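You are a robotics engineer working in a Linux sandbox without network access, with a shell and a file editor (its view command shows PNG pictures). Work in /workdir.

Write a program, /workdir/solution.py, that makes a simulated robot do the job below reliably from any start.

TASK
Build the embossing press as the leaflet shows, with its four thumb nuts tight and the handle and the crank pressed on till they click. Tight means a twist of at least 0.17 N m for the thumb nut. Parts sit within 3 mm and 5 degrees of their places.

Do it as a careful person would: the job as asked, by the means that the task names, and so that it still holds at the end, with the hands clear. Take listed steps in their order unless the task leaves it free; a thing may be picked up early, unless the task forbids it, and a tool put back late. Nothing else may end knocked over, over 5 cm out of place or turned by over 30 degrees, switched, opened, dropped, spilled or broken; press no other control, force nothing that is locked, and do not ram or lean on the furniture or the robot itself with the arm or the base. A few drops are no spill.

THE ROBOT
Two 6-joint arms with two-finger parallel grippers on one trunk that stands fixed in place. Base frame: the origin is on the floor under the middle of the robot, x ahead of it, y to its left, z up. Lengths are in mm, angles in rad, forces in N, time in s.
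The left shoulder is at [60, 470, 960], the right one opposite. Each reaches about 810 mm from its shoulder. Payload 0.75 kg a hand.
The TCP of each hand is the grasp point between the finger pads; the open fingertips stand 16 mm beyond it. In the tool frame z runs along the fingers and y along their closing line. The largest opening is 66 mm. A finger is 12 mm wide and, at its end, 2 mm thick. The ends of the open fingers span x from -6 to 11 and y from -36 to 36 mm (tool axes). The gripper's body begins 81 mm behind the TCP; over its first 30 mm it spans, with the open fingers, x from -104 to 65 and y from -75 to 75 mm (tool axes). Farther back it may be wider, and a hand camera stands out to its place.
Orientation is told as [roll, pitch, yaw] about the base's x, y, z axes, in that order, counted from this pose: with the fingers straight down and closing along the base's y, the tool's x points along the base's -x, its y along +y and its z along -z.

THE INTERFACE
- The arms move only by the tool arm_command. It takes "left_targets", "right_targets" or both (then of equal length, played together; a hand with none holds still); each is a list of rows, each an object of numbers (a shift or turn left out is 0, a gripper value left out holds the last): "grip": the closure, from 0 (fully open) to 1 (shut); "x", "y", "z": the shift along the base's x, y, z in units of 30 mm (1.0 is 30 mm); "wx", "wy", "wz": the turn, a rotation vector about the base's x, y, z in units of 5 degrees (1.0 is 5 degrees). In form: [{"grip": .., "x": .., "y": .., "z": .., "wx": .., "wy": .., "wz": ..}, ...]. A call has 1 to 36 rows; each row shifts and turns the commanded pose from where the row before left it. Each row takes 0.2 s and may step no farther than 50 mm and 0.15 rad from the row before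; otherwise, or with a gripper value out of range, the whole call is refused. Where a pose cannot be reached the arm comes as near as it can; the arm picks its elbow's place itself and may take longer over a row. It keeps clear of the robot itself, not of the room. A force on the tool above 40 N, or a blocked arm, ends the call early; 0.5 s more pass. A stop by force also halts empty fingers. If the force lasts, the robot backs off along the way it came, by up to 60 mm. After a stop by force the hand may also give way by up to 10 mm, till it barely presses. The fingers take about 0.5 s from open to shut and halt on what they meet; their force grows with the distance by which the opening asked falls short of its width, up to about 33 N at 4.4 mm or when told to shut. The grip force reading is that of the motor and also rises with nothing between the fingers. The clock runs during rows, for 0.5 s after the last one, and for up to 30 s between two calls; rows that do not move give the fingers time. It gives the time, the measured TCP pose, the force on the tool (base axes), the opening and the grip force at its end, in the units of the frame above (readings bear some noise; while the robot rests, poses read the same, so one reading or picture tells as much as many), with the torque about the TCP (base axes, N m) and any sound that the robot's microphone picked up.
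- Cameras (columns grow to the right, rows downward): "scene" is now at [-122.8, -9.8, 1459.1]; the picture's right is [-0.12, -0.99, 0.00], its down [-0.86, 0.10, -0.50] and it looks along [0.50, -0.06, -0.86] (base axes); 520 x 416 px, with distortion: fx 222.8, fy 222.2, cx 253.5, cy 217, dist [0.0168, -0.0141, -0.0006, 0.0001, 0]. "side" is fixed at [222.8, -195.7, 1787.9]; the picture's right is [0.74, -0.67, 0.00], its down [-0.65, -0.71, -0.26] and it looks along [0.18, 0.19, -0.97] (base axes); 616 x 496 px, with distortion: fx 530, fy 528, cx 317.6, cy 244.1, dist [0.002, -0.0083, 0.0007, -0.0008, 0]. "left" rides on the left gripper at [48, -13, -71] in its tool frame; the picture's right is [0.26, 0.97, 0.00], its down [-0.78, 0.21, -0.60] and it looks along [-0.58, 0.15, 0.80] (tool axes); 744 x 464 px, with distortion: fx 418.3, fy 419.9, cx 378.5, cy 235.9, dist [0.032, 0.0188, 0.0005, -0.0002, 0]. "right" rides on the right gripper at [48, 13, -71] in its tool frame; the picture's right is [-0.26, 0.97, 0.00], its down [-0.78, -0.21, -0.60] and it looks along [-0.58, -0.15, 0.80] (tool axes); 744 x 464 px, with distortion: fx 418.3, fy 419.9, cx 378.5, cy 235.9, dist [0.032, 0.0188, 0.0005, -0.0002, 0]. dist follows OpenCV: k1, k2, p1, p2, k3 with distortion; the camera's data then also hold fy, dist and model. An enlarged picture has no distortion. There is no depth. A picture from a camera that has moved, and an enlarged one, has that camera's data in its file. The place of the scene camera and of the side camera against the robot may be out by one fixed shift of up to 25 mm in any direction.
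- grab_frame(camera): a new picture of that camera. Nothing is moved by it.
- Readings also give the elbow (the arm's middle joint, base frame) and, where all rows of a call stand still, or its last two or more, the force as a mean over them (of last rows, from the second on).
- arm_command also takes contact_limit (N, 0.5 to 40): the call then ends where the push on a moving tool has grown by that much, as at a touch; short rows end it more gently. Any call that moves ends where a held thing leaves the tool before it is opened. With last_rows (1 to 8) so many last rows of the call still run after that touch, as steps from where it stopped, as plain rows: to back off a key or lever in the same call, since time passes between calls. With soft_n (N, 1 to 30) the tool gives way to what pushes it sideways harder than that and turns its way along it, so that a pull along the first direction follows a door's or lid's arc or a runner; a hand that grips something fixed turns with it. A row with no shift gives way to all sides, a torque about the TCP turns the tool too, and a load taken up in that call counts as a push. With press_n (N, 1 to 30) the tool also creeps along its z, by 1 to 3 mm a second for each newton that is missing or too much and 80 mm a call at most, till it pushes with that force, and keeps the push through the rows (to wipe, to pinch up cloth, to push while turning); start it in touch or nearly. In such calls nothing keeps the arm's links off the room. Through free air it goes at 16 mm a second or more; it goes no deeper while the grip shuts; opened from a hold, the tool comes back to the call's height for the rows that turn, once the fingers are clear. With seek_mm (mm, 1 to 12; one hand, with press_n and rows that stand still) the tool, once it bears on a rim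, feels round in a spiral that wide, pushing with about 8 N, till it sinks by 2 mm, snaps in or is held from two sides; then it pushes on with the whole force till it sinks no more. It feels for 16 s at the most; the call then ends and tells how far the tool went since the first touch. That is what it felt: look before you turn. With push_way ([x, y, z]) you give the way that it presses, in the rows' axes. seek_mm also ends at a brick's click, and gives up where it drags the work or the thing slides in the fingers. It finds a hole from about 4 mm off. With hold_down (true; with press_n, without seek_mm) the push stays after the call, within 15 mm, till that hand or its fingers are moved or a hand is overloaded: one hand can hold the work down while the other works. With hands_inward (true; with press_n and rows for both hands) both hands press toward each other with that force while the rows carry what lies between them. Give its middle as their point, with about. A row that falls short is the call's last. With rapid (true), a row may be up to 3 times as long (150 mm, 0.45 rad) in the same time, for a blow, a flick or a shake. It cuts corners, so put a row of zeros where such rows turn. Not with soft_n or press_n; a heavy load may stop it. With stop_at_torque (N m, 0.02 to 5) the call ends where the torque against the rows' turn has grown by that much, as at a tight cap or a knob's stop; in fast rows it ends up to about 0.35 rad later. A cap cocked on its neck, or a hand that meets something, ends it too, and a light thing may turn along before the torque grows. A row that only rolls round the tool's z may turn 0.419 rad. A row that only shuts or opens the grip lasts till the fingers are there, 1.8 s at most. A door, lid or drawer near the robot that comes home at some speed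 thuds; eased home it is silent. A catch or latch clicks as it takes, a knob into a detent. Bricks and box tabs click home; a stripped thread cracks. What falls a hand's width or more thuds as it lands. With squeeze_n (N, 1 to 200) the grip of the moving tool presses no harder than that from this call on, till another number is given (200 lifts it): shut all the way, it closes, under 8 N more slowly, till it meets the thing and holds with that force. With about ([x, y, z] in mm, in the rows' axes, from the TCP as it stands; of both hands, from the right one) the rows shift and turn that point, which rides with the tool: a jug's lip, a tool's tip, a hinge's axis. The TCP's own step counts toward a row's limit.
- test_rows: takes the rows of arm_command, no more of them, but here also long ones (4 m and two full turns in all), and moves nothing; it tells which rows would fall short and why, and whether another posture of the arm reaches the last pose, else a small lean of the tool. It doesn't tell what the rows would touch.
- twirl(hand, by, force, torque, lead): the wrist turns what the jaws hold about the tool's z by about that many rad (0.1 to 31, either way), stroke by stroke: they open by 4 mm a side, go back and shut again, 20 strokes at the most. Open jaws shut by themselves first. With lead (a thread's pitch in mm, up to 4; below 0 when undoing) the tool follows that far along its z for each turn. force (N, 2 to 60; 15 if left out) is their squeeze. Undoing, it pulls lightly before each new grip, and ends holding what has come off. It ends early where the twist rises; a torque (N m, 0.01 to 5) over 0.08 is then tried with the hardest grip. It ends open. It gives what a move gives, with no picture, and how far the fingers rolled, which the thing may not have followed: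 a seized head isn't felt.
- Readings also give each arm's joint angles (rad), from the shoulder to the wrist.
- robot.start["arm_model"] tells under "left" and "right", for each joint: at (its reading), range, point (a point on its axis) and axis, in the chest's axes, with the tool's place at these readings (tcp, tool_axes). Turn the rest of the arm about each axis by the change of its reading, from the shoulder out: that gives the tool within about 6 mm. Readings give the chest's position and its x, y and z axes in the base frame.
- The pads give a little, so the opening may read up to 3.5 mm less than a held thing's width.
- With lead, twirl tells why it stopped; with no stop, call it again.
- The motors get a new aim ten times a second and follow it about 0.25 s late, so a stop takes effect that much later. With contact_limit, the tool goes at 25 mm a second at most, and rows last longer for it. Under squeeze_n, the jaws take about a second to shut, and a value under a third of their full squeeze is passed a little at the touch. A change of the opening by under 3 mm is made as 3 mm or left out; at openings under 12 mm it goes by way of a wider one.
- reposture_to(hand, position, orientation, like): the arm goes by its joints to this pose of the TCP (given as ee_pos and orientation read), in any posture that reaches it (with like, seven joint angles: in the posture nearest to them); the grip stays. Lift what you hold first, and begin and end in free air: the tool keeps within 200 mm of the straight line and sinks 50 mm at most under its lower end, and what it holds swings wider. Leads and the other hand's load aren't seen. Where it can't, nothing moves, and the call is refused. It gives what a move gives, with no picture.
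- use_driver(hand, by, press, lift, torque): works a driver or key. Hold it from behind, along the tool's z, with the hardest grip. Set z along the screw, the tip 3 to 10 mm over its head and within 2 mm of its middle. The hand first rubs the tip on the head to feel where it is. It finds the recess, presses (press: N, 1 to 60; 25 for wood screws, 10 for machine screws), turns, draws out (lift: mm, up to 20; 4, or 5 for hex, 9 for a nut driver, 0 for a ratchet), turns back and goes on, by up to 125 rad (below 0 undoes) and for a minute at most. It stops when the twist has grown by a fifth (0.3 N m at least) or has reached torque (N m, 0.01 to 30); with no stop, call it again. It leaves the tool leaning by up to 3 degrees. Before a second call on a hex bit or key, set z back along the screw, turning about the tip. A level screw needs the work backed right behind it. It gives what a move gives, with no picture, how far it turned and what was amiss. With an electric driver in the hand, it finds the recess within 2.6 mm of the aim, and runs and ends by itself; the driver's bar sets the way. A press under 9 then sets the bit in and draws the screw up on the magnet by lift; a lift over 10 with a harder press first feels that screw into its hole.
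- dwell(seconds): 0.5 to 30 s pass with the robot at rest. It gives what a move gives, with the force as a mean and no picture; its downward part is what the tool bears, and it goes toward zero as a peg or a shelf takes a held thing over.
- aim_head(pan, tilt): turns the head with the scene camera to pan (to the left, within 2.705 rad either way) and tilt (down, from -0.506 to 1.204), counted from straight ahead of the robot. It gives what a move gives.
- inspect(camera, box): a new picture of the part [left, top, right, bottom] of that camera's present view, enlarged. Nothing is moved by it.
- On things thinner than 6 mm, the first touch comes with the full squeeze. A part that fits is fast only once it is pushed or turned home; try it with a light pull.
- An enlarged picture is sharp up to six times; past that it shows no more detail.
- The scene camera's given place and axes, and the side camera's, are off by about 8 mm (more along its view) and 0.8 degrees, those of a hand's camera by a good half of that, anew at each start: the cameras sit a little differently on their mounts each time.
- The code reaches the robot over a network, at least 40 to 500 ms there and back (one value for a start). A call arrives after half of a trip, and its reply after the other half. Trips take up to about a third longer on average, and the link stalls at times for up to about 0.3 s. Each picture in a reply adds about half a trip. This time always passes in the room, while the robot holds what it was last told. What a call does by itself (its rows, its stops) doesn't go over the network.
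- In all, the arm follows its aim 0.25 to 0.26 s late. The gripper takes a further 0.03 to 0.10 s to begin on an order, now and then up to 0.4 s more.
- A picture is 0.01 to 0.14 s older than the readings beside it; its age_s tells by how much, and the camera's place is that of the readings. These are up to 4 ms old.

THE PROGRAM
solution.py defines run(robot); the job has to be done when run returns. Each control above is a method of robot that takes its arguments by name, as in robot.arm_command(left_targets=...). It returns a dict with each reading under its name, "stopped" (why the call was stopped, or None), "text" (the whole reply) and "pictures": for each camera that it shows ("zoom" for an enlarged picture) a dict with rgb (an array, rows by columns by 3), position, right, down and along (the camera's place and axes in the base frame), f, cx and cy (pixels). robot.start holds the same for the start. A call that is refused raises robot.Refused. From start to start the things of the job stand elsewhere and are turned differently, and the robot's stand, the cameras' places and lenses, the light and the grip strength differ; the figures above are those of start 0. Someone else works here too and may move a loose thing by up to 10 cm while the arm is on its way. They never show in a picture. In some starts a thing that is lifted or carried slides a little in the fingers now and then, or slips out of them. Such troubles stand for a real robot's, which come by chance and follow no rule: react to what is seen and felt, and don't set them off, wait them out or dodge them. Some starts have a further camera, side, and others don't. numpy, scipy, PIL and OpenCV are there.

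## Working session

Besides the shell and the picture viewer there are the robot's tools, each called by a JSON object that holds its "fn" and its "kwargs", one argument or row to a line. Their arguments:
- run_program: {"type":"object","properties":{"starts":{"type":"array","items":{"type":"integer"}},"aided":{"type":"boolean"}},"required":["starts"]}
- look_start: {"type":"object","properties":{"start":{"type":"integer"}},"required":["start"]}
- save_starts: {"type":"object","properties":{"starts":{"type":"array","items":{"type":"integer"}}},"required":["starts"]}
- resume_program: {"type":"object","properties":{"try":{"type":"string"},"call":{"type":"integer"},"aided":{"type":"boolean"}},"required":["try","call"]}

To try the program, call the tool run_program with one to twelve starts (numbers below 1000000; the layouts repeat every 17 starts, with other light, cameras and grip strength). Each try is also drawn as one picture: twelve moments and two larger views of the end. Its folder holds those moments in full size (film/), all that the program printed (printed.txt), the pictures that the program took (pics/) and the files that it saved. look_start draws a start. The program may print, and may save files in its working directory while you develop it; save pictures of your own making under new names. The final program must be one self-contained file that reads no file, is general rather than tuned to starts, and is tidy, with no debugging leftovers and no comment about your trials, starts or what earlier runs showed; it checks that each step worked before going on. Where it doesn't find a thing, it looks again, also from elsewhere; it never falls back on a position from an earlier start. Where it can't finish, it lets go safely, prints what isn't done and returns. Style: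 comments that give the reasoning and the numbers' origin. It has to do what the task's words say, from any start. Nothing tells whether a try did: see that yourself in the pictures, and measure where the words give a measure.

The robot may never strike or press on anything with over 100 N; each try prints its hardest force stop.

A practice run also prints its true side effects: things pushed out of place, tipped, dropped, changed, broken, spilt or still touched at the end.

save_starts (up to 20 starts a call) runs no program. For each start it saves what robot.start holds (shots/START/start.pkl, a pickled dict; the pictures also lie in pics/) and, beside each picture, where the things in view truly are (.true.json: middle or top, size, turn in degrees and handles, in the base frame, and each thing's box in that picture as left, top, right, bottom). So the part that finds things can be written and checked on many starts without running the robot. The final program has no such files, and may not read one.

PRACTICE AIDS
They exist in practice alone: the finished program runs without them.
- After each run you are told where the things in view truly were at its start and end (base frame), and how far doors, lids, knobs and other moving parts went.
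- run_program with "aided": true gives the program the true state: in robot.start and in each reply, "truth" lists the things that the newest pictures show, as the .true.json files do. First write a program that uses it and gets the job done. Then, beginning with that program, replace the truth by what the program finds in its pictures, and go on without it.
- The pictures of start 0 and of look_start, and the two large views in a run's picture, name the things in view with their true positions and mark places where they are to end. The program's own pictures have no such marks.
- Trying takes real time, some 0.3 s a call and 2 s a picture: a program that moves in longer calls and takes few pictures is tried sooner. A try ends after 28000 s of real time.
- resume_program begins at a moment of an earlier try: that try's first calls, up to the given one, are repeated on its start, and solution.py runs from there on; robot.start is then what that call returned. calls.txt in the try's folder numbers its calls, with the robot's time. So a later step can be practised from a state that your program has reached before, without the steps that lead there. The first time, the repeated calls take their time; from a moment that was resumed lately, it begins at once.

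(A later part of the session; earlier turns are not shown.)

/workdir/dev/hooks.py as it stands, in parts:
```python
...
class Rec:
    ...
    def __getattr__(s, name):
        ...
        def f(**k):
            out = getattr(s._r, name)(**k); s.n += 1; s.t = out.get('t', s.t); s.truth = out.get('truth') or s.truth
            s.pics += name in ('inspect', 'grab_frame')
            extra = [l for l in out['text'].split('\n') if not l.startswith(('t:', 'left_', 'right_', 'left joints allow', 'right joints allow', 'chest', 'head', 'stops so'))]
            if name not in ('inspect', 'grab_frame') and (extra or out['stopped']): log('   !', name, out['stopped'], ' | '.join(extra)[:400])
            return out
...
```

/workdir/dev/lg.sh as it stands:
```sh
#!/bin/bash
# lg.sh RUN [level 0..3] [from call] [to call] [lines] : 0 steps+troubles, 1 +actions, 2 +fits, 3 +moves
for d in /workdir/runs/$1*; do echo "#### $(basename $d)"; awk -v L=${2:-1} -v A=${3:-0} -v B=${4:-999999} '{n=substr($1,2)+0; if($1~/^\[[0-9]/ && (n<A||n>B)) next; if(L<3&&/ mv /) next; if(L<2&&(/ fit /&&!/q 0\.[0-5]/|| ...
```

{"fn": "run_program", "kwargs": {
  "starts": [0,1,2,3,4,6,7,8,9,10,12,13]
}}

```text
start 0: the program ran to its end; ended at 2361 s after 1466 calls; force stops 3, the hardest at 44 N; side effects: none; picture: runs/045_start0/film.png
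truly, at the start (base frame, mm): press base middle [516.0, -57.0, 795.0], turned -13.0 degrees; side frame middle [603.0, 342.0, 782.0], turned -90.0 degrees; side frame middle [603.0, 284.0, 782.0], turned -90.0 degrees; bronze bearing block middle [533.0, 343.0, 760.0], turned -126.0 degrees; bronze bearing block middle [517.0, 281.0, 760.0], turned -90.0 degrees; bronze bearing block middle [517.0, 219.0, 760.0], turned -90.0 degrees; bronze bearing block middle [432.0, 60.0, 754.0], turned 80.0 degrees; pressure pad middle [451.0, 343.0, 751.0], turned -90.0 degrees; pressure pad middle [451.0, 281.0, 751.0], turned -90.0 degrees; plain steel roller middle [626.0, -335.0, 762.0], turned 0.0 degrees; ribbed brass roller middle [570.0, -326.0, 762.0], turned 0.0 degrees; feed plate middle [397.0, -268.0, 766.0], turned -90.0 degrees; feed plate middle [343.0, -406.0, 764.0], turned -4.0 degrees; gear guard middle [603.0, 220.0, 784.0], turned -90.0 degrees; top bridge middle [491.0, -330.0, 759.0], turned -90.0 degrees; thumb nut middle [389.0, 343.0, 753.0], turned -90.0 degrees
truly, at the end (base frame, mm): press base middle [452.0, 21.0, 795.0], turned -122.0 degrees; side frame middle [413.0, -44.0, 792.0], turned -122.0 degrees; side frame middle [483.0, 69.0, 792.0], turned -122.0 degrees; bronze bearing block middle [483.0, 70.0, 804.0], turned -122.0 degrees; bronze bearing block middle [413.0, -44.0, 776.0], turned -122.0 degrees; bronze bearing block middle [484.0, 69.0, 776.0], turned -122.0 degrees; bronze bearing block middle [413.0, -44.0, 804.0], turned -122.0 degrees; pressure pad middle [482.0, 69.0, 823.0], turned -122.0 degrees; pressure pad middle [413.0, -44.0, 823.0], turned 58.0 degrees; plain steel roller middle [446.0, 9.0, 784.0], turned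 -32.0 degrees; ribbed brass roller middle [449.0, 15.0, 812.0], turned -32.0 degrees; feed plate middle [414.0, 33.0, 776.0], turned 58.0 degrees; feed plate middle [480.0, -8.0, 776.0], turned -122.0 degrees; gear guard middle [494.0, 87.0, 794.0], turned -122.0 degrees; top bridge middle [448.0, 13.0, 833.0], turned -122.0 degrees; thumb nut middle [391.0, 355.0, 753.0], turned -90.0 degrees
FAILED the crank stopped in row 1 (right hand): the force on the tool passed its limit at 40 N (the readings are from after the stop); the commanded pose is now the measured one

start 1: the program ran to its end; ended at 1054 s after 930 calls; force stops 0; side effects: none; picture: runs/045_start1/film.png
truly, at the start (base frame, mm): press base middle [580.0, -70.0, 795.0], turned -90.0 degrees; side frame middle [659.0, 300.0, 782.0], turned -90.0 degrees; side frame middle [659.0, 242.0, 782.0], turned -90.0 degrees; bronze bearing block middle [594.0, 293.0, 760.0], turned -177.0 degrees; bronze bearing block middle [573.0, 240.0, 760.0], turned -90.0 degrees; bronze bearing block middle [572.0, 178.0, 760.0], turned -90.0 degrees; bronze bearing block middle [479.0, 35.0, 754.0], turned -134.0 degrees; pressure pad middle [526.0, 293.0, 751.0], turned -158.0 degrees; pressure pad middle [507.0, 240.0, 751.0], turned -90.0 degrees; plain steel roller middle [668.0, -393.0, 762.0], turned -5.0 degrees; ribbed brass roller middle [613.0, -379.0, 762.0], turned -5.0 degrees; feed plate middle [445.0, -307.0, 766.0], turned -95.0 degrees; feed plate middle [435.0, -430.0, 766.0], turned -95.0 degrees; gear guard middle [658.0, 177.0, 784.0], turned -90.0 degrees; top bridge middle [534.0, -376.0, 759.0], turned -95.0 degrees; thumb nut middle [445.0, 302.0, 753.0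], turned -90.0 degrees
truly, at the end (base frame, mm): press base middle [481.0, -68.0, 795.0], turned -140.0 degrees; side frame middle [525.0, -33.0, 792.0], turned -142.0 degrees; side frame middle [424.0, -116.0, 792.0], turned -140.0 degrees; bronze bearing block middle [591.0, 295.0, 760.0], turned -177.0 degrees; bronze bearing block middle [570.0, 241.0, 760.0], turned -90.0 degrees; bronze bearing block middle [424.0, -117.0, 776.0], turned -141.0 degrees; bronze bearing block middle [525.0, -33.0, 776.0], turned 38.0 degrees; pressure pad middle [523.0, 294.0, 751.0], turned -157.0 degrees; pressure pad middle [504.0, 241.0, 751.0], turned -90.0 degrees; plain steel roller middle [668.0, -393.0, 762.0], turned -5.0 degrees; ribbed brass roller middle [613.0, -379.0, 762.0], turned -5.0 degrees; feed plate middle [445.0, -307.0, 766.0], turned -95.0 degrees; feed plate middle [435.0, -430.0, 766.0], turned -95.0 degrees; gear guard middle [656.0, 179.0, 784.0], turned -90.0 degrees; top bridge middle [534.0, -376.0, 759.0], turned -95.0 degrees; thumb nut middle [442.0, 303.0, 753.0], turned -90.0 degrees
FAILED the steel roller with its blocks the steel roller isn't where it should be

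start 2: the program ran to its end; ended at 1658 s after 914 calls; force stops 0; side effects: none; picture: runs/045_start2/film.png
truly, at the start (base frame, mm): press base middle [444.0, -70.0, 795.0], turned -177.0 degrees; side frame middle [553.0, 292.0, 782.0], turned -90.0 degrees; side frame middle [553.0, 234.0, 782.0], turned -90.0 degrees; bronze bearing block middle [467.0, 293.0, 760.0], turned -90.0 degrees; bronze bearing block middle [467.0, 231.0, 760.0], turned -90.0 degrees; bronze bearing block middle [450.0, 170.0, 760.0], turned -168.0 degrees; bronze bearing block middle [467.0, 107.0, 760.0], turned -90.0 degrees; pressure pad middle [401.0, 293.0, 751.0], turned -90.0 degrees; pressure pad middle [385.0, 204.0, 751.0], turned 163.0 degrees; plain steel roller middle [580.0, -401.0, 762.0], turned -1.0 degrees; ribbed brass roller middle [524.0, -391.0, 762.0], turned -1.0 degrees; feed plate middle [315.0, -305.0, 764.0], turned -132.0 degrees; feed plate middle [314.0, -454.0, 764.0], turned 33.0 degrees; gear guard middle [553.0, 170.0, 784.0], turned -90.0 degrees; top bridge middle [444.0, -394.0, 759.0], turned -91.0 degrees; thumb nut middle [339.0, 293.0, 753.0], turned -90.0 degrees
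truly, at the end (base frame, mm): press base middle [367.0, -51.0, 795.0], turned -141.0 degrees; side frame middle [308.0, -98.0, 792.0], turned -141.0 degrees; side frame middle [411.0, -15.0, 792.0], turned -141.0 degrees; bronze bearing block middle [308.0, -98.0, 776.0], turned -141.0 degrees; bronze bearing block middle [308.0, -98.0, 804.0], turned 39.0 degrees; bronze bearing block middle [411.0, -15.0, 776.0], turned -142.0 degrees; bronze bearing block middle [411.0, -14.0, 804.0], turned -141.0 degrees; pressure pad middle [411.0, -15.0, 823.0], turned -140.0 degrees; pressure pad middle [308.0, -98.0, 823.0], turned 39.0 degrees; plain steel roller middle [356.0, -59.0, 784.0], turned -51.0 degrees; ribbed brass roller middle [363.0, -53.0, 812.0], turned -51.0 degrees; feed plate middle [384.0, -87.0, 776.0], turned -142.0 degrees; feed plate middle [336.0, -26.0, 776.0], turned -142.0 degrees; gear guard middle [428.0, -2.0, 794.0], turned -141.0 degrees; top bridge middle [360.0, -56.0, 833.0], turned 39.0 degrees; thumb nut middle [339.0, 293.0, 753.0], turned -90.0 degrees
FAILED the crank there is no way to take the crank

start 3: the program ran to its end; ended at 2289 s after 1387 calls; force stops 5, the hardest at 46 N; side effects: none; picture: runs/045_start3/film.png
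truly, at the start (base frame, mm): press base middle [468.0, -57.0, 795.0], turned -83.0 degrees; side frame middle [547.0, 339.0, 782.0], turned -89.0 degrees; side frame middle [548.0, 281.0, 782.0], turned -89.0 degrees; bronze bearing block middle [461.0, 338.0, 760.0], turned -89.0 degrees; bronze bearing block middle [462.0, 276.0, 760.0], turned -89.0 degrees; bronze bearing block middle [472.0, 228.0, 760.0], turned 93.0 degrees; bronze bearing block middle [375.0, 86.0, 754.0], turned 44.0 degrees; pressure pad middle [395.0, 337.0, 751.0], turned -89.0 degrees; pressure pad middle [396.0, 275.0, 751.0], turned -89.0 degrees; plain steel roller middle [577.0, -330.0, 762.0], turned -1.0 degrees; ribbed brass roller middle [521.0, -319.0, 762.0], turned -1.0 degrees; feed plate middle [349.0, -257.0, 766.0], turned -91.0 degrees; feed plate middle [337.0, -453.0, 764.0], turned -57.0 degrees; gear guard middle [550.0, 217.0, 784.0], turned -89.0 degrees; top bridge middle [442.0, -321.0, 759.0], turned -91.0 degrees; thumb nut middle [333.0, 336.0, 753.0], turned -89.0 degrees
truly, at the end (base frame, mm): press base middle [355.0, -6.0, 795.0], turned -115.0 degrees; side frame middle [322.0, -74.0, 792.0], turned 65.0 degrees; side frame middle [379.0, 45.0, 792.0], turned 65.0 degrees; bronze bearing block middle [378.0, 46.0, 804.0], turned 65.0 degrees; bronze bearing block middle [322.0, -74.0, 776.0], turned 65.0 degrees; bronze bearing block middle [322.0, -75.0, 804.0], turned 65.0 degrees; bronze bearing block middle [379.0, 46.0, 776.0], turned -115.0 degrees; pressure pad middle [378.0, 45.0, 823.0], turned 65.0 degrees; pressure pad middle [323.0, -74.0, 823.0], turned 65.0 degrees; plain steel roller middle [349.0, -18.0, 784.0], turned -25.0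 degrees; ribbed brass roller middle [352.0, -11.0, 812.0], turned -25.0 degrees; feed plate middle [315.0, 2.0, 776.0], turned -115.0 degrees; feed plate middle [386.0, -31.0, 776.0], turned 65.0 degrees; gear guard middle [388.0, 65.0, 794.0], turned -114.0 degrees; top bridge middle [351.0, -15.0, 833.0], turned 65.0 degrees; thumb nut middle [333.0, 336.0, 753.0], turned -89.0 degrees
FAILED the crank stopped in row 1 (right hand): the force on the tool passed its limit at 40 N (the readings are from after the stop); the commanded pose is now the measured one

start 4: the program ran to its end; ended at 1947 s after 1144 calls; force stops 0; side effects: none; picture: runs/045_start4/film.png
truly, at the start (base frame, mm): press base middle [475.0, -64.0, 795.0], turned -89.0 degrees; side frame middle [553.0, 292.0, 782.0], turned -90.0 degrees; side frame middle [553.0, 234.0, 782.0], turned -90.0 degrees; bronze bearing block middle [467.0, 293.0, 760.0], turned -90.0 degrees; bronze bearing block middle [449.0, 221.0, 760.0], turned -162.0 degrees; bronze bearing block middle [467.0, 169.0, 760.0], turned -90.0 degrees; bronze bearing block middle [372.0, 22.0, 754.0], turned 32.0 degrees; pressure pad middle [413.0, 291.0, 751.0], turned -36.0 degrees; pressure pad middle [391.0, 203.0, 751.0], turned -87.0 degrees; plain steel roller middle [576.0, -386.0, 762.0], turned 0.0 degrees; ribbed brass roller middle [520.0, -376.0, 762.0], turned 0.0 degrees; feed plate middle [302.0, -327.0, 764.0], turned -62.0 degrees; feed plate middle [328.0, -466.0, 766.0], turned -66.0 degrees; gear guard middle [553.0, 170.0, 784.0], turned -90.0 degrees; top bridge middle [441.0, -380.0, 759.0], turned -90.0 degrees; thumb nut middle [351.0, 294.0, 753.0], turned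 28.0 degrees
truly, at the end (base frame, mm): press base middle [380.0, -93.0, 795.0], turned -131.0 degrees; side frame middle [330.0, -150.0, 792.0], turned -131.0 degrees; side frame middle [417.0, -49.0, 792.0], turned -131.0 degrees; bronze bearing block middle [416.0, -49.0, 804.0], turned -131.0 degrees; bronze bearing block middle [330.0, -150.0, 776.0], turned -131.0 degrees; bronze bearing block middle [329.0, -150.0, 804.0], turned -131.0 degrees; bronze bearing block middle [417.0, -49.0, 776.0], turned -131.0 degrees; pressure pad middle [416.0, -50.0, 823.0], turned -131.0 degrees; pressure pad middle [329.0, -150.0, 823.0], turned -131.0 degrees; plain steel roller middle [370.0, -103.0, 784.0], turned -41.0 degrees; ribbed brass roller middle [375.0, -96.0, 812.0], turned -41.0 degrees; feed plate middle [404.0, -125.0, 776.0], turned 50.0 degrees; feed plate middle [344.0, -75.0, 776.0], turned 49.0 degrees; gear guard middle [431.0, -33.0, 794.0], turned -131.0 degrees; top bridge middle [374.0, -99.0, 833.0], turned 49.0 degrees; thumb nut middle [352.0, 291.0, 753.0], turned 28.0 degrees
FAILED the crank the crank has slid in the fingers

start 6: the program ran to its end; ended at 2021 s after 1258 calls; force stops 3, the hardest at 43 N; side effects: none; picture: runs/045_start6/film.png
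truly, at the start (base frame, mm): press base middle [480.0, -58.0, 795.0], turned -125.0 degrees; side frame middle [602.0, 352.0, 782.0], turned -88.0 degrees; side frame middle [605.0, 294.0, 782.0], turned -88.0 degrees; bronze bearing block middle [516.0, 350.0, 760.0], turned -88.0 degrees; bronze bearing block middle [519.0, 288.0, 760.0], turned -88.0 degrees; bronze bearing block middle [516.0, 242.0, 760.0], turned -57.0 degrees; bronze bearing block middle [443.0, 97.0, 754.0], turned -55.0 degrees; pressure pad middle [451.0, 347.0, 751.0], turned -88.0 degrees; pressure pad middle [453.0, 285.0, 751.0], turned -88.0 degrees; plain steel roller middle [627.0, -332.0, 762.0], turned 3.0 degrees; ribbed brass roller middle [571.0, -326.0, 762.0], turned 3.0 degrees; feed plate middle [395.0, -277.0, 766.0], turned -87.0 degrees; feed plate middle [401.0, -401.0, 766.0], turned -87.0 degrees; gear guard middle [607.0, 230.0, 784.0], turned -88.0 degrees; top bridge middle [492.0, -334.0, 759.0], turned -87.0 degrees; thumb nut middle [389.0, 345.0, 753.0], turned -88.0 degrees
truly, at the end (base frame, mm): press base middle [467.0, 32.0, 795.0], turned -135.0 degrees; side frame middle [415.0, -21.0, 792.0], turned -134.0 degrees; side frame middle [507.0, 73.0, 792.0], turned -134.0 degrees; bronze bearing block middle [507.0, 74.0, 776.0], turned -134.0 degrees; bronze bearing block middle [414.0, -22.0, 776.0], turned -134.0 degrees; bronze bearing block middle [507.0, 74.0, 804.0], turned -134.0 degrees; bronze bearing block middle [414.0, -22.0, 804.0], turned -134.0 degrees; pressure pad middle [415.0, -21.0, 823.0], turned -134.0 degrees; pressure pad middle [506.0, 73.0, 823.0], turned -134.0 degrees; plain steel roller middle [458.0, 23.0, 784.0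], turned 136.0 degrees; ribbed brass roller middle [463.0, 29.0, 812.0], turned -44.0 degrees; feed plate middle [488.0, -2.0, 776.0], turned 45.0 degrees; feed plate middle [432.0, 53.0, 776.0], turned 45.0 degrees; gear guard middle [522.0, 88.0, 794.0], turned -135.0 degrees; top bridge middle [460.0, 26.0, 833.0], turned 45.0 degrees; thumb nut middle [391.0, 360.0, 753.0], turned -87.0 degrees
FAILED the crank the crank doesn't click

start 7: the program ran to its end; ended at 1792 s after 1229 calls; force stops 0; side effects: none; picture: runs/045_start7/film.png
truly, at the start (base frame, mm): press base middle [458.0, -17.0, 795.0], turned 39.0 degrees; side frame middle [607.0, 334.0, 782.0], turned -90.0 degrees; side frame middle [607.0, 276.0, 782.0], turned -90.0 degrees; bronze bearing block middle [521.0, 336.0, 760.0], turned -90.0 degrees; bronze bearing block middle [510.0, 262.0, 760.0], turned -135.0 degrees; bronze bearing block middle [521.0, 212.0, 760.0], turned -90.0 degrees; bronze bearing block middle [521.0, 150.0, 760.0], turned -90.0 degrees; pressure pad middle [455.0, 336.0, 751.0], turned -90.0 degrees; pressure pad middle [455.0, 274.0, 751.0], turned -90.0 degrees; plain steel roller middle [631.0, -314.0, 762.0], turned 1.0 degrees; ribbed brass roller middle [574.0, -306.0, 762.0], turned 1.0 degrees; feed plate middle [400.0, -252.0, 766.0], turned -89.0 degrees; feed plate middle [379.0, -391.0, 764.0], turned 159.0 degrees; gear guard middle [607.0, 212.0, 784.0], turned -90.0 degrees; top bridge middle [495.0, -311.0, 759.0], turned -89.0 degrees; thumb nut middle [398.0, 315.0, 753.0], turned 96.0 degrees
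truly, at the end (base frame, mm): press base middle [408.0, 5.0, 795.0], turned -122.0 degrees; side frame middle [368.0, -59.0, 792.0], turned -122.0 degrees; side frame middle [438.0, 54.0, 792.0], turned -122.0 degrees; bronze bearing block middle [439.0, 54.0, 776.0], turned -122.0 degrees; bronze bearing block middle [438.0, 55.0, 804.0], turned -122.0 degrees; bronze bearing block middle [367.0, -59.0, 804.0], turned -122.0 degrees; bronze bearing block middle [368.0, -60.0, 776.0], turned -122.0 degrees; pressure pad middle [438.0, 54.0, 823.0], turned -122.0 degrees; pressure pad middle [368.0, -59.0, 823.0], turned 58.0 degrees; plain steel roller middle [402.0, -6.0, 784.0], turned 149.0 degrees; ribbed brass roller middle [405.0, 2.0, 812.0], turned -32.0 degrees; feed plate middle [370.0, 18.0, 776.0], turned 58.0 degrees; feed plate middle [436.0, -23.0, 776.0], turned 58.0 degrees; gear guard middle [449.0, 72.0, 794.0], turned -122.0 degrees; top bridge middle [404.0, -2.0, 833.0], turned 59.0 degrees; thumb nut middle [398.0, 318.0, 753.0], turned 96.0 degrees
FAILED the crank there is no way to take the crank

start 8: the program ran to its end; ended at 144 s after 58 calls; force stops 0; side effects: none; picture: runs/045_start8/film.png
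truly, at the start (base frame, mm): press base middle [480.0, -20.0, 795.0], turned -90.0 degrees; side frame middle [553.0, 342.0, 782.0], turned -90.0 degrees; side frame middle [553.0, 284.0, 782.0], turned -90.0 degrees; bronze bearing block middle [451.0, 353.0, 760.0], turned -33.0 degrees; bronze bearing block middle [457.0, 298.0, 760.0], turned 160.0 degrees; bronze bearing block middle [467.0, 219.0, 760.0], turned -90.0 degrees; bronze bearing block middle [375.0, 19.0, 754.0], turned 99.0 degrees; pressure pad middle [401.0, 343.0, 751.0], turned -90.0 degrees; pressure pad middle [401.0, 281.0, 751.0], turned -90.0 degrees; plain steel roller middle [577.0, -345.0, 762.0], turned -1.0 degrees; ribbed brass roller middle [522.0, -334.0, 762.0], turned -1.0 degrees; feed plate middle [349.0, -273.0, 766.0], turned -91.0 degrees; feed plate middle [282.0, -413.0, 760.0], turned 77.0 degrees; gear guard middle [553.0, 220.0, 784.0], turned -90.0 degrees; top bridge middle [442.0, -336.0, 759.0], turned -91.0 degrees; thumb nut middle [339.0, 343.0, 753.0], turned -90.0 degrees
truly, at the end (base frame, mm): press base middle [480.0, -20.0, 795.0], turned -90.0 degrees; side frame middle [553.0, 342.0, 782.0], turned -90.0 degrees; side frame middle [553.0, 284.0, 782.0], turned -90.0 degrees; bronze bearing block middle [451.0, 353.0, 760.0], turned -33.0 degrees; bronze bearing block middle [457.0, 298.0, 760.0], turned 160.0 degrees; bronze bearing block middle [467.0, 219.0, 760.0], turned -90.0 degrees; bronze bearing block middle [514.0, 410.0, 754.0], turned 0.0 degrees; pressure pad middle [401.0, 343.0, 751.0], turned -90.0 degrees; pressure pad middle [401.0, 281.0, 751.0], turned -90.0 degrees; plain steel roller middle [577.0, -345.0, 762.0], turned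 -1.0 degrees; ribbed brass roller middle [522.0, -334.0, 762.0], turned -1.0 degrees; feed plate middle [349.0, -273.0, 766.0], turned -91.0 degrees; feed plate middle [282.0, -413.0, 760.0], turned 77.0 degrees; gear guard middle [553.0, 220.0, 784.0], turned -90.0 degrees; top bridge middle [442.0, -336.0, 759.0], turned -91.0 degrees; thumb nut middle [339.0, 343.0, 753.0], turned -90.0 degrees
CRASH

start 9: the program ran to its end; ended at 2102 s after 1381 calls; force stops 1, the hardest at 41 N; side effects: none; picture: runs/045_start9/film.png
truly, at the start (base frame, mm): press base middle [476.0, -101.0, 795.0], turned -95.0 degrees; side frame middle [553.0, 292.0, 782.0], turned -90.0 degrees; side frame middle [553.0, 234.0, 782.0], turned -90.0 degrees; bronze bearing block middle [455.0, 288.0, 760.0], turned -7.0 degrees; bronze bearing block middle [467.0, 231.0, 760.0], turned -90.0 degrees; bronze bearing block middle [467.0, 169.0, 760.0], turned -90.0 degrees; bronze bearing block middle [415.0, 38.0, 754.0], turned -93.0 degrees; pressure pad middle [401.0, 293.0, 751.0], turned -90.0 degrees; pressure pad middle [401.0, 231.0, 751.0], turned -90.0 degrees; plain steel roller middle [576.0, -385.0, 762.0], turned 0.0 degrees; ribbed brass roller middle [520.0, -376.0, 762.0], turned 0.0 degrees; feed plate middle [317.0, -328.0, 764.0], turned 1.0 degrees; feed plate middle [347.0, -442.0, 766.0], turned -90.0 degrees; gear guard middle [553.0, 170.0, 784.0], turned -90.0 degrees; top bridge middle [441.0, -380.0, 759.0], turned -90.0 degrees; thumb nut middle [339.0, 293.0, 753.0], turned -90.0 degrees
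truly, at the end (base frame, mm): press base middle [399.0, -61.0, 795.0], turned -135.0 degrees; side frame middle [439.0, -21.0, 792.0], turned -136.0 degrees; side frame middle [345.0, -114.0, 792.0], turned -136.0 degrees; bronze bearing block middle [345.0, -115.0, 776.0], turned 44.0 degrees; bronze bearing block middle [345.0, -113.0, 804.0], turned -135.0 degrees; bronze bearing block middle [440.0, -21.0, 804.0], turned -136.0 degrees; bronze bearing block middle [440.0, -21.0, 776.0], turned -136.0 degrees; pressure pad middle [345.0, -114.0, 823.0], turned 45.0 degrees; pressure pad middle [439.0, -22.0, 823.0], turned -136.0 degrees; plain steel roller middle [390.0, -71.0, 784.0], turned -46.0 degrees; ribbed brass roller middle [394.0, -65.0, 812.0], turned -46.0 degrees; feed plate middle [365.0, -40.0, 776.0], turned -135.0 degrees; feed plate middle [420.0, -96.0, 776.0], turned -135.0 degrees; gear guard middle [455.0, -6.0, 794.0], turned -136.0 degrees; top bridge middle [393.0, -67.0, 833.0], turned 44.0 degrees; thumb nut middle [334.0, 290.0, 753.0], turned -89.0 degrees
FAILED the crank the crank doesn't click

start 10: the program ran to its end; ended at 1695 s after 1132 calls; force stops 4, the hardest at 42 N; side effects: none; picture: runs/045_start10/film.png
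truly, at the start (base frame, mm): press base middle [440.0, -60.0, 795.0], turned 71.0 degrees; side frame middle [553.0, 342.0, 782.0], turned -90.0 degrees; side frame middle [553.0, 284.0, 782.0], turned -90.0 degrees; bronze bearing block middle [467.0, 343.0, 760.0], turned -90.0 degrees; bronze bearing block middle [467.0, 281.0, 760.0], turned -90.0 degrees; bronze bearing block middle [467.0, 219.0, 760.0], turned -90.0 degrees; bronze bearing block middle [467.0, 157.0, 760.0], turned -90.0 degrees; pressure pad middle [401.0, 343.0, 751.0], turned -90.0 degrees; pressure pad middle [401.0, 281.0, 751.0], turned -90.0 degrees; plain steel roller middle [573.0, -329.0, 762.0], turned 4.0 degrees; ribbed brass roller middle [517.0, -323.0, 762.0], turned 4.0 degrees; feed plate middle [307.0, -344.0, 764.0], turned 46.0 degrees; feed plate middle [410.0, -486.0, 764.0], turned -108.0 degrees; gear guard middle [553.0, 220.0, 784.0], turned -90.0 degrees; top bridge middle [438.0, -333.0, 759.0], turned -86.0 degrees; thumb nut middle [333.0, 361.0, 753.0], turned -38.0 degrees
truly, at the end (base frame, mm): press base middle [369.0, 4.0, 795.0], turned -124.0 degrees; side frame middle [327.0, -59.0, 792.0], turned 56.0 degrees; side frame middle [401.0, 51.0, 792.0], turned -124.0 degrees; bronze bearing block middle [402.0, 51.0, 776.0], turned 56.0 degrees; bronze bearing block middle [401.0, 51.0, 804.0], turned 56.0 degrees; bronze bearing block middle [327.0, -59.0, 776.0], turned -124.0 degrees; bronze bearing block middle [327.0, -58.0, 804.0], turned -123.0 degrees; pressure pad middle [401.0, 50.0, 823.0], turned -124.0 degrees; pressure pad middle [327.0, -59.0, 823.0], turned -124.0 degrees; plain steel roller middle [362.0, -7.0, 784.0], turned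 -34.0 degrees; ribbed brass roller middle [366.0, 0.0, 812.0], turned -34.0 degrees; feed plate middle [332.0, 18.0, 776.0], turned 56.0 degrees; feed plate middle [396.0, -26.0, 776.0], turned -124.0 degrees; gear guard middle [413.0, 68.0, 794.0], turned -124.0 degrees; top bridge middle [365.0, -3.0, 833.0], turned 56.0 degrees; thumb nut middle [333.0, 361.0, 753.0], turned -38.0 degrees
FAILED the crank stopped in row 1 (right hand): the force on the tool passed its limit at 42 N (the readings are from after the stop); the commanded pose is now the measured one

start 12: the program ran to its end; ended at 484 s after 307 calls; force stops 0; side effects: press roller0 is still touched; picture: runs/045_start12/film.png
truly, at the start (base frame, mm): press base middle [448.0, -46.0, 795.0], turned -87.0 degrees; side frame middle [553.0, 342.0, 782.0], turned -90.0 degrees; side frame middle [553.0, 284.0, 782.0], turned -90.0 degrees; bronze bearing block middle [467.0, 343.0, 760.0], turned -90.0 degrees; bronze bearing block middle [453.0, 285.0, 760.0], turned 117.0 degrees; bronze bearing block middle [467.0, 219.0, 760.0], turned -90.0 degrees; bronze bearing block middle [467.0, 157.0, 760.0], turned -90.0 degrees; pressure pad middle [417.0, 355.0, 751.0], turned -32.0 degrees; pressure pad middle [401.0, 281.0, 751.0], turned -90.0 degrees; plain steel roller middle [572.0, -311.0, 762.0], turned 6.0 degrees; ribbed brass roller middle [515.0, -307.0, 762.0], turned 6.0 degrees; feed plate middle [319.0, -303.0, 764.0], turned -173.0 degrees; feed plate middle [343.0, -439.0, 764.0], turned -54.0 degrees; gear guard middle [553.0, 220.0, 784.0], turned -90.0 degrees; top bridge middle [437.0, -318.0, 759.0], turned -84.0 degrees; thumb nut middle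 [339.0, 343.0, 753.0], turned -90.0 degrees
truly, at the end (base frame, mm): press base middle [372.0, -14.0, 795.0], turned -135.0 degrees; side frame middle [321.0, -67.0, 792.0], turned 45.0 degrees; side frame middle [413.0, 27.0, 792.0], turned -134.0 degrees; bronze bearing block middle [321.0, -67.0, 776.0], turned -134.0 degrees; bronze bearing block middle [413.0, 27.0, 776.0], turned -134.0 degrees; bronze bearing block middle [467.0, 219.0, 760.0], turned -90.0 degrees; bronze bearing block middle [467.0, 157.0, 760.0], turned -90.0 degrees; pressure pad middle [417.0, 355.0, 751.0], turned -32.0 degrees; pressure pad middle [401.0, 281.0, 751.0], turned -90.0 degrees; plain steel roller middle [350.0, -32.0, 916.0], turned -24.0 degrees; ribbed brass roller middle [513.0, -307.0, 762.0], turned 6.0 degrees; feed plate middle [317.0, -304.0, 764.0], turned -174.0 degrees; feed plate middle [342.0, -438.0, 764.0], turned -53.0 degrees; gear guard middle [553.0, 220.0, 784.0], turned -90.0 degrees; top bridge middle [434.0, -319.0, 759.0], turned -84.0 degrees; thumb nut middle [339.0, 343.0, 753.0], turned -90.0 degrees
FAILED the steel roller with its blocks there is no way to take the steel roller
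CRASH

start 13: the program ran to its end; ended at 1409 s after 991 calls; force stops 0; side effects: none; picture: runs/045_start13/film.png
truly, at the start (base frame, mm): press base middle [391.0, -59.0, 795.0], turned -106.0 degrees; side frame middle [553.0, 292.0, 782.0], turned -90.0 degrees; side frame middle [553.0, 234.0, 782.0], turned -90.0 degrees; bronze bearing block middle [467.0, 293.0, 760.0], turned -90.0 degrees; bronze bearing block middle [465.0, 217.0, 760.0], turned -178.0 degrees; bronze bearing block middle [467.0, 169.0, 760.0], turned -90.0 degrees; bronze bearing block middle [467.0, 107.0, 760.0], turned -90.0 degrees; pressure pad middle [336.0, 268.0, 751.0], turned -126.0 degrees; pressure pad middle [391.0, 250.0, 751.0], turned 33.0 degrees; plain steel roller middle [576.0, -393.0, 762.0], turned -3.0 degrees; ribbed brass roller middle [520.0, -380.0, 762.0], turned -3.0 degrees; feed plate middle [300.0, -310.0, 764.0], turned -65.0 degrees; feed plate middle [336.0, -454.0, 766.0], turned 72.0 degrees; gear guard middle [553.0, 170.0, 784.0], turned -90.0 degrees; top bridge middle [441.0, -380.0, 759.0], turned -93.0 degrees; thumb nut middle [330.0, 211.0, 753.0], turned 148.0 degrees
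truly, at the end (base frame, mm): press base middle [368.0, -58.0, 795.0], turned -123.0 degrees; side frame middle [327.0, -122.0, 792.0], turned -123.0 degrees; side frame middle [400.0, -11.0, 792.0], turned -123.0 degrees; bronze bearing block middle [477.0, 233.0, 760.0], turned 0.0 degrees; bronze bearing block middle [400.0, -12.0, 776.0], turned -123.0 degrees; bronze bearing block middle [400.0, -12.0, 804.0], turned -123.0 degrees; bronze bearing block middle [327.0, -123.0, 776.0], turned -123.0 degrees; pressure pad middle [336.0, 268.0, 751.0], turned -126.0 degrees; pressure pad middle [391.0, 250.0, 751.0], turned 33.0 degrees; plain steel roller middle [360.0, -72.0, 784.0], turned -33.0 degrees; ribbed brass roller middle [518.0, -381.0, 762.0], turned -3.0 degrees; feed plate middle [299.0, -309.0, 764.0], turned -66.0 degrees; feed plate middle [334.0, -454.0, 766.0], turned 72.0 degrees; gear guard middle [553.0, 170.0, 784.0], turned -90.0 degrees; top bridge middle [439.0, -380.0, 759.0], turned -93.0 degrees; thumb nut middle [330.0, 211.0, 753.0], turned 148.0 degrees
FAILED the brass roller with its blocks the block doesn't go in
```

```bash
cd /workdir; dev/lg.sh 045 0 0 99999 40 | grep -v " ! arm_command stopped" | grep -v OFF | sed 's/ (the readings.*one//; s/; the commanded pose is now the measured one//; s/TROUBLE //' | cut -c1-150 | grep -v "^ *\(File\|\^\|~\)" | head -130
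```

```text
#### 045_start0
[40 97s] !! the block isn't where it should be @ clear_bench>fetch>take>close_on>lose
[121 240s] !! stopped in row 4 (right hand): the held thing left the tool @ set_base>drag>play>send>call
[823 1385s] !! the feed plate doesn't sit @ mount
[1248 1990s] ! arm_command None heard: snap
[1254 1996s] !! stopped in row 1 (right hand): the force on the tool passed its limit at 44 N @ sna
[1310 2095s] !! the crank doesn't click @ snap_on
[1348 2160s] !! stopped in row 1 (right hand): the force on the tool passed its limit at 42 N @ sna
[1408 2258s] !! the crank doesn't click @ snap_on
[1450 2332s] !! stopped in row 1 (right hand): the force on the tool passed its limit at 40 N @ sna
[1450 2332s] == FAILED stopped in row 1 (right hand): the force on the tool passed its limit at 40 N
#### 045_start1
[301 388s] !! the frame doesn't go in @ mount>insert
[421 489s] !! the frame doesn't go in @ mount>insert
[646 707s] !! the block doesn't go in @ mount>insert
[818 885s] !! the block doesn't go in @ mount>insert
[902 997s] !! the steel roller isn't where it should be @ mount>fetch>take>close_on>lose
[909 1015s] !! the steel roller isn't where it should be @ mount>fetch>take>close_on>lose
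[915 1026s] !! the steel roller isn't where it should be @ mount>fetch>take>close_on>lose
[921 1037s] !! the steel roller isn't where it should be @ mount>fetch>take>close_on>lose
[927 1047s] !! the steel roller isn't where it should be @ mount>fetch>take>close_on>lose
[927 1047s] == FAILED the steel roller isn't where it should be
#### 045_start10
[1094 1649s] ! arm_command None hardest press of base, trunk or arm so far: 47 N
[1095 1650s] ! arm_command None hardest press of base, trunk or arm so far: 47 N
[1096 1650s] ! arm_command None hardest press of base, trunk or arm so far: 47 N
[1097 1652s] ! arm_command None hardest press of base, trunk or arm so far: 47 N
[1098 1652s] ! arm_command None hardest press of base, trunk or arm so far: 47 N
[1099 1653s] ! arm_command None hardest press of base, trunk or arm so far: 47 N
[1100 1654s] ! arm_command None hardest press of base, trunk or arm so far: 47 N
[1101 1658s] ! arm_command None hardest press of base, trunk or arm so far: 47 N
[1102 1659s] ! reposture_to None hardest press of base, trunk or arm so far: 47 N
[1104 1661s] ! arm_command None hardest press of base, trunk or arm so far: 47 N
[1105 1663s] ! arm_command None hardest press of base, trunk or arm so far: 47 N
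[1106 1664s] ! arm_command None hardest press of base, trunk or arm so far: 47 N
[1107 1664s] ! arm_command None hardest press of base, trunk or arm so far: 47 N
[1108 1666s] ! arm_command None hardest press of base, trunk or arm so far: 47 N
[1109 1666s] ! arm_command None hardest press of base, trunk or arm so far: 47 N
[1110 1667s] ! arm_command None hardest press of base, trunk or arm so far: 47 N
[1111 1668s] ! arm_command None hardest press of base, trunk or arm so far: 47 N
[1112 1669s] ! arm_command None hardest press of base, trunk or arm so far: 47 N
[1113 1670s] ! arm_command None hardest press of base, trunk or arm so far: 47 N
[1114 1670s] ! arm_command None hardest press of base, trunk or arm so far: 47 N
[1115 1671s] !! stopped in row 1 (right hand): the force on the tool passed its limit at 42 N @ sna
[1115 1671s] == FAILED stopped in row 1 (right hand): the force on the tool passed its limit at 42 N
[1116 1672s] ! arm_command None hardest press of base, trunk or arm so far: 47 N
[1117 1673s] ! arm_command None hardest press of base, trunk or arm so far: 47 N
[1118 1674s] ! arm_command None hardest press of base, trunk or arm so far: 47 N
[1119 1676s] ! arm_command None hardest press of base, trunk or arm so far: 47 N
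[1120 1677s] ! arm_command None hardest press of base, trunk or arm so far: 47 N
[1121 1678s] ! arm_command None hardest press of base, trunk or arm so far: 47 N
[1122 1679s] ! arm_command None hardest press of base, trunk or arm so far: 47 N
[1123 1680s] ! arm_command None hardest press of base, trunk or arm so far: 47 N
[1124 1681s] ! arm_command None hardest press of base, trunk or arm so far: 47 N
[1125 1683s] ! arm_command None hardest press of base, trunk or arm so far: 47 N
[1126 1684s] ! arm_command None hardest press of base, trunk or arm so far: 47 N
[1127 1685s] ! arm_command None hardest press of base, trunk or arm so far: 47 N
[1128 1689s] ! arm_command None hardest press of base, trunk or arm so far: 47 N
[1129 1690s] ! reposture_to None hardest press of base, trunk or arm so far: 47 N
[1130 1694s] ! arm_command None hardest press of base, trunk or arm so far: 47 N
[1131 1695s] ! reposture_to None hardest press of base, trunk or arm so far: 47 N
#### 045_start12
[286 452s] !! the right arm doesn't reach @ mount>insert>centre>slide
[290 456s] !! there is no way to take the steel roller @ mount>fetch
[294 462s] !! there is no way to take the steel roller @ mount>fetch
[298 466s] !! there is no way to take the steel roller @ mount>fetch
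[302 471s] !! there is no way to take the steel roller @ mount>fetch
[302 471s] == FAILED there is no way to take the steel roller
 save(job, 'end'); job.finish()
 self.put_down(arm, max(spots, key=lambda s: arm.reaches(s.poses @ grip) * 50
 + hand_room(obstacles, s.T @ grip, arm.opening + 8)).T)
ValueError: max() iterable argument is empty

#### 045_start13
[516 807s] !! the block doesn't go in @ mount>insert
[638 952s] !! the block doesn't go in @ mount>insert
[750 1090s] !! the block doesn't go in @ mount>insert
[860 1225s] !! the block doesn't go in @ mount>insert
[973 1362s] !! the block doesn't go in @ mount>insert
[973 1362s] == FAILED the block doesn't go in
#### 045_start2
[901 1492s] !! there is no way to take the crank @ snap_on>mount>fetch
[903 1526s] !! there is no way to take the crank @ snap_on>mount>fetch
[905 1554s] !! there is no way to take the crank @ snap_on>mount>fetch
[907 1584s] !! there is no way to take the crank @ snap_on>mount>fetch
[909 1614s] !! there is no way to take the crank @ snap_on>mount>fetch
[909 1614s] == FAILED there is no way to take the crank
#### 045_start3
[250 398s] !! the frame doesn't go in @ mount>insert
[1188 1944s] ! arm_command None heard: snap
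[1196 1953s] !! stopped in row 1 (right hand): the force on the tool passed its limit at 46 N @ sna
[1211 1980s] ! arm_command None right hand out of reach, approached as far as the arm can: row 13 (row 13: the arm can't take that pose from this post
[1240 2028s] !! stopped in row 1 (right hand): the force on the tool passed its limit at 40 N @ sna
[1282 2101s] !! stopped in row 1 (right hand): the force on the tool passed its limit at 42 N @ sna
[1297 2126s] ! arm_command None right hand out of reach, approached as far as the arm can: row 9 (row 9: the arm can't take that pose from this postur
[1327 2174s] !! stopped in row 1 (right hand): the force on the tool passed its limit at 43 N @ sna
[1370 2254s] !! stopped in row 1 (right hand): the force on the tool passed its limit at 40 N @ sna
[1370 2254s] == FAILED stopped in row 1 (right hand): the force on the tool passed its limit at 40 N
#### 045_start4
[862 1381s] !! the feed plate doesn't sit @ mount
[1066 1791s] !! the crank has slid in the fingers @ snap_on>mount>insert
[1071 1802s] ! arm_command None right hand out of reach, approached as far as the arm can: row 5 (row 5: the arm can't take that pose from this postur
[1073 1808s] !! the right arm doesn't reach @ snap_on>mount>fetch>put_down>settle>slide
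[1075 1811s] ! arm_command None right hand out of reach, approached as far as the arm can: row 3 (row 3: the arm would meet the robot's body; short by
[1076 1812s] ! arm_command None right hand out of reach, approached as far as the arm can: row 1 (row 1: the arm would meet the robot's body; short by
[1078 1816s] ! arm_command None right hand out of reach, approached as far as the arm can: row 3 (row 3: the arm would meet the robot's body; short by
[1079 1816s] !! the right arm doesn't reach @ snap_on>mount>fetch>put_down>settle>slide
[1081 1819s] ! arm_command None right hand out of reach, approached as far as the arm can: row 1 (row 1: the arm would meet the robot's body; short by
[1082 1820s] ! arm_command None right hand out of reach, approached as far as the arm can: row 1 (row 1: the arm would meet the robot's body; short by
[1084 1823s] ! arm_command None right hand out of reach, approached as far as the arm can: row 1 (row 1: the arm would meet the robot's body; short by
[1085 1826s] ! arm_command None right hand out of reach, approached as far as the arm can: row 1 (row 1: the arm would meet the robot's body; short by
[1086 1826s] !! the right arm doesn't reach @ snap_on>mount>fetch>put_down>settle>slide
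[1088 1829s] ! arm_command None right hand out of reach, approached as far as the arm can: row 1 (row 1: the arm would meet the robot's body; short by
[1091 1839s] ! arm_command None right hand out of reach, approached as far as the arm can: row 22 (row 22: joint 4 at its end (1 is at the shoulder); 
[1123 1903s] !! the crank has slid in the fingers @ snap_on>mount>insert
[1123 1903s] == FAILED the crank has slid in the fingers
#### 045_start6
[922 1448s] !! stopped in row 1 (left hand): the held thing left the tool @ screw_down>relax>play>send>call
[1054 1672s] ! arm_command None heard: snap
[1069 1692s] !! the crank doesn't click @ snap_on
[1107 1758s] !! stopped in row 1 (right hand): the force on the tool passed its limit at 43 N @ sna
[1149 1833s] !! stopped in row 1 (right hand): the force on the tool passed its limit at 40 N @ sna
[1196 1909s] !! stopped in row 1 (right hand): the force on the tool passed its limit at 40 N @ sna
[1253 2004s] !! the crank doesn't click @ snap_on
[1253 2004s] == FAILED the crank doesn't click
#### 045_start7
[68 134s] !! stopped in row 6 (left hand): the held thing left the tool @ set_base>drag>play>send>call
[80 152s] !! the base lies otherwise than it seemed @ set_base>drag>close_on
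[126 221s] !! the base isn't where it should be @ set_base>drag>check_base>lose
[368 585s] !! the fingers missed the block @ mount>fetch>take>close_on
```

```bash
cd /workdir && sed -i "s/'chest', 'head', 'stops so'))\]/'chest', 'head', 'stops so')) and l != getattr(s.__class__, 'hard', 0)]\n            Rec.hard = next((l for l in extra if l.startswith('hardest')), getattr(Rec, 'hard', 0))/" dev/hooks.py; sed -i 's/if(\/SAVED\/) next;/if(\/SAVED\/) next; if(\/None hardest press\/){if(seen[$(NF-1)]++) next}; if(\/ ! arm_command stopped\/\&\&!\/heard\/) next;/; s/| cut -c1-190/| sed "s\/ (the readings.*one\/\/; s\/; the commanded pose is now the measured one\/\/; s\/TROUBLE \/\/; s\/hand out of reach, approached as far as the arm can\/OOR\/; s\/arm_command None \/\/" | cut -c1-170/' dev/lg.sh; for s in 7 8 9 10; do dev/lg.sh 045_start$s 0 0 9999 22; done; cat /tmp/m1.txt | grep -E '!!|Trace|Error' | sed 's/^\(## [0-9]*\).*\(.\{130\}\)!!/\1 \2!!/' | cut -c1-400
```

```text
#### 045_start7
[68 134s] !! stopped in row 6 (left hand): the held thing left the tool @ set_base>drag>play>send>call
[80 152s] !! the base lies otherwise than it seemed @ set_base>drag>close_on
[126 221s] !! the base isn't where it should be @ set_base>drag>check_base>lose
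[368 585s] !! the fingers missed the block @ mount>fetch>take>close_on
[555 839s] !! the block isn't where it should be @ mount>fetch>take>close_on>lose
[1062 1568s] OFF left q [35.4 54.9 68.4 77.1 14.7 -60.8] d [0.1 0.4 -0.6 -3.9 0.2 3.8] F[2 -2 -1] w14.8
[1196 1696s] !! the crank doesn't go in @ snap_on>mount>insert
[1200 1705s] !! there is no way to take the crank @ snap_on>mount>fetch
[1204 1720s] !! there is no way to take the crank @ snap_on>mount>fetch
[1208 1734s] !! there is no way to take the crank @ snap_on>mount>fetch
[1212 1750s] !! there is no way to take the crank @ snap_on>mount>fetch
[1212 1750s] == FAILED there is no way to take the crank
#### 045_start8
 File "solution.py", line 2512, in _persist
 step(*a); break
 ~~~~^^^^
 File "solution.py", line 1999, in clear_bench
 arm, halt = self.fetch([part], self.spots(part, *way))
 ~~~~~~~~~~^^^^^^^^^^^^^^^^^^^^^^^^^^^^^^^^
 File "solution.py", line 1783, in fetch
 (cost, *leg), part = min(((self.plan(part, goals), part) for part in parts), key=lambda p: p[0][0])
 ~~~^^^^^^^^^^^^^^^^^^^^^^^^^^^^^^^^^^^^^^^^^^^^^^^^^^^^^^^^^^^^^^^^^^^^^^^^^^^
 File "solution.py", line 1783, in <genexpr>
 (cost, *leg), part = min(((self.plan(part, goals), part) for part in parts), key=lambda p: p[0][0])
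 ~~~~~~~~~^^^^^^^^^^^^^
 File "solution.py", line 1766, in plan
 total, legs = cheapest(costs.reshape(len(halts), -1), tolls, len(goals), 4 if spots else 1)
 ~~~~~~~~^^^^^^^^^^^^^^^^^^^^^^^^^^^^^^^^^^^^^^^^^^^^^^^^^^^^^^^^^^^^^^^^^^^^^
 File "solution.py", line 1686, in cheapest
 best = min(best, *zip(spent[1:1 + goals], ways[1:]), key=lambda way: way[0])
 File "solution.py", line 1686, in <lambda>
 best = min(best, *zip(spent[1:1 + goals], ways[1:]), key=lambda way: way[0])
 ~~~^^^
TypeError: 'float' object is not subscriptable

#### 045_start9
[1170 1745s] ! heard: snap
[1177 1752s] !! stopped in row 1 (right hand): the force on the tool passed its limit at 41 N @ snap_on>press>play>send>call
[1191 1775s] OFF left q [17 -20.3 105.5 -2.1 95.9 14.4] d [-0.3 -1.1 2.3 -0.7 -3.2 -0.2] F[1 -0 -0] w65.9
[1193 1780s] OFF right q [48.2 5.9 116.5 1.7 56.4 -43.9] d [0.6 -0.7 1 -1.4 -0.3 2.3] F[2 1 -0] w65.9
[1235 1850s] !! the crank doesn't click @ snap_on
[1283 1933s] !! the crank doesn't click @ snap_on
[1330 2012s] !! the crank doesn't click @ snap_on
[1377 2090s] !! the crank doesn't click @ snap_on
[1377 2090s] == FAILED the crank doesn't click
#### 045_start10
[213 363s] ! the right upper arm leant on something, up to 21 N | hardest press of base, trunk or arm so far: 43 N
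[214 365s] ! the right upper arm leant on something, up to 14 N | hardest press of base, trunk or arm so far: 43 N
[216 366s] ! the right upper arm leant on something, up to 17 N | hardest press of base, trunk or arm so far: 43 N
[217 368s] ! the right upper arm leant on something, up to 15 N | hardest press of base, trunk or arm so far: 43 N
[218 368s] ! reposture_to None the right upper arm leant on something, up to 11 N | hardest press of base, trunk or arm so far: 43 N
[219 371s] ! the right upper arm leant on something, up to 13 N | hardest press of base, trunk or arm so far: 43 N
[220 372s] ! reposture_to None hardest press of base, trunk or arm so far: 43 N
[968 1470s] !! stopped in row 13 (right hand): the arm was blocked (upper arm on something outside) @ snap_on>mount>insert>travel>play>send>call
[969 1470s] ! the right upper arm leant on something, up to 34 N | hardest press of base, trunk or arm so far: 43 N
[970 1471s] ! the right upper arm leant on something, up to 6 N | hardest press of base, trunk or arm so far: 43 N
[972 1475s] !! stopped in row 4 (right hand): the force on the tool passed its limit at 40 N @ snap_on>mount>insert>travel>play>send>call
[973 1476s] ! the right upper arm leant on something, up to 46 N | hardest press of base, trunk or arm so far: 47 N
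[974 1477s] ! the right upper arm leant on something, up to 13 N | hardest press of base, trunk or arm so far: 47 N
[975 1479s] ! the right upper arm leant on something, up to 35 N | hardest press of base, trunk or arm so far: 47 N
[977 1482s] ! the right upper arm leant on something, up to 42 N | hardest press of base, trunk or arm so far: 47 N
[978 1486s] ! hardest press of base, trunk or arm so far: 47 N
[1019 1533s] ! heard: snap | hardest press of base, trunk or arm so far: 47 N
[1032 1548s] !! the crank doesn't click @ snap_on
[1067 1605s] !! stopped in row 1 (right hand): the force on the tool passed its limit at 42 N @ snap_on>press>play>send>call
[1115 1671s] !! stopped in row 1 (right hand): the force on the tool passed its limit at 42 N @ snap_on>press>play>send>call
[1115 1671s] == FAILED stopped in row 1 (right hand): the force on the tool passed its limit at 42 N
[1129 1690s] OFF left q [16.8 -19.6 105.2 2.5 95.7 17.9] d [0.7 -0.8 1.5 -1.3 -2.3 0.5] F[0 1 -0] w66.0
## 9 330 nut:L22>23 turn:R1/330 nut:L15>15 turn:R1/338 nut:L37>38 turn:R1/330 cra:L53>[382.  75.] cra:R30>39 !!no hand can press there !!no hand can press there FAILED
```

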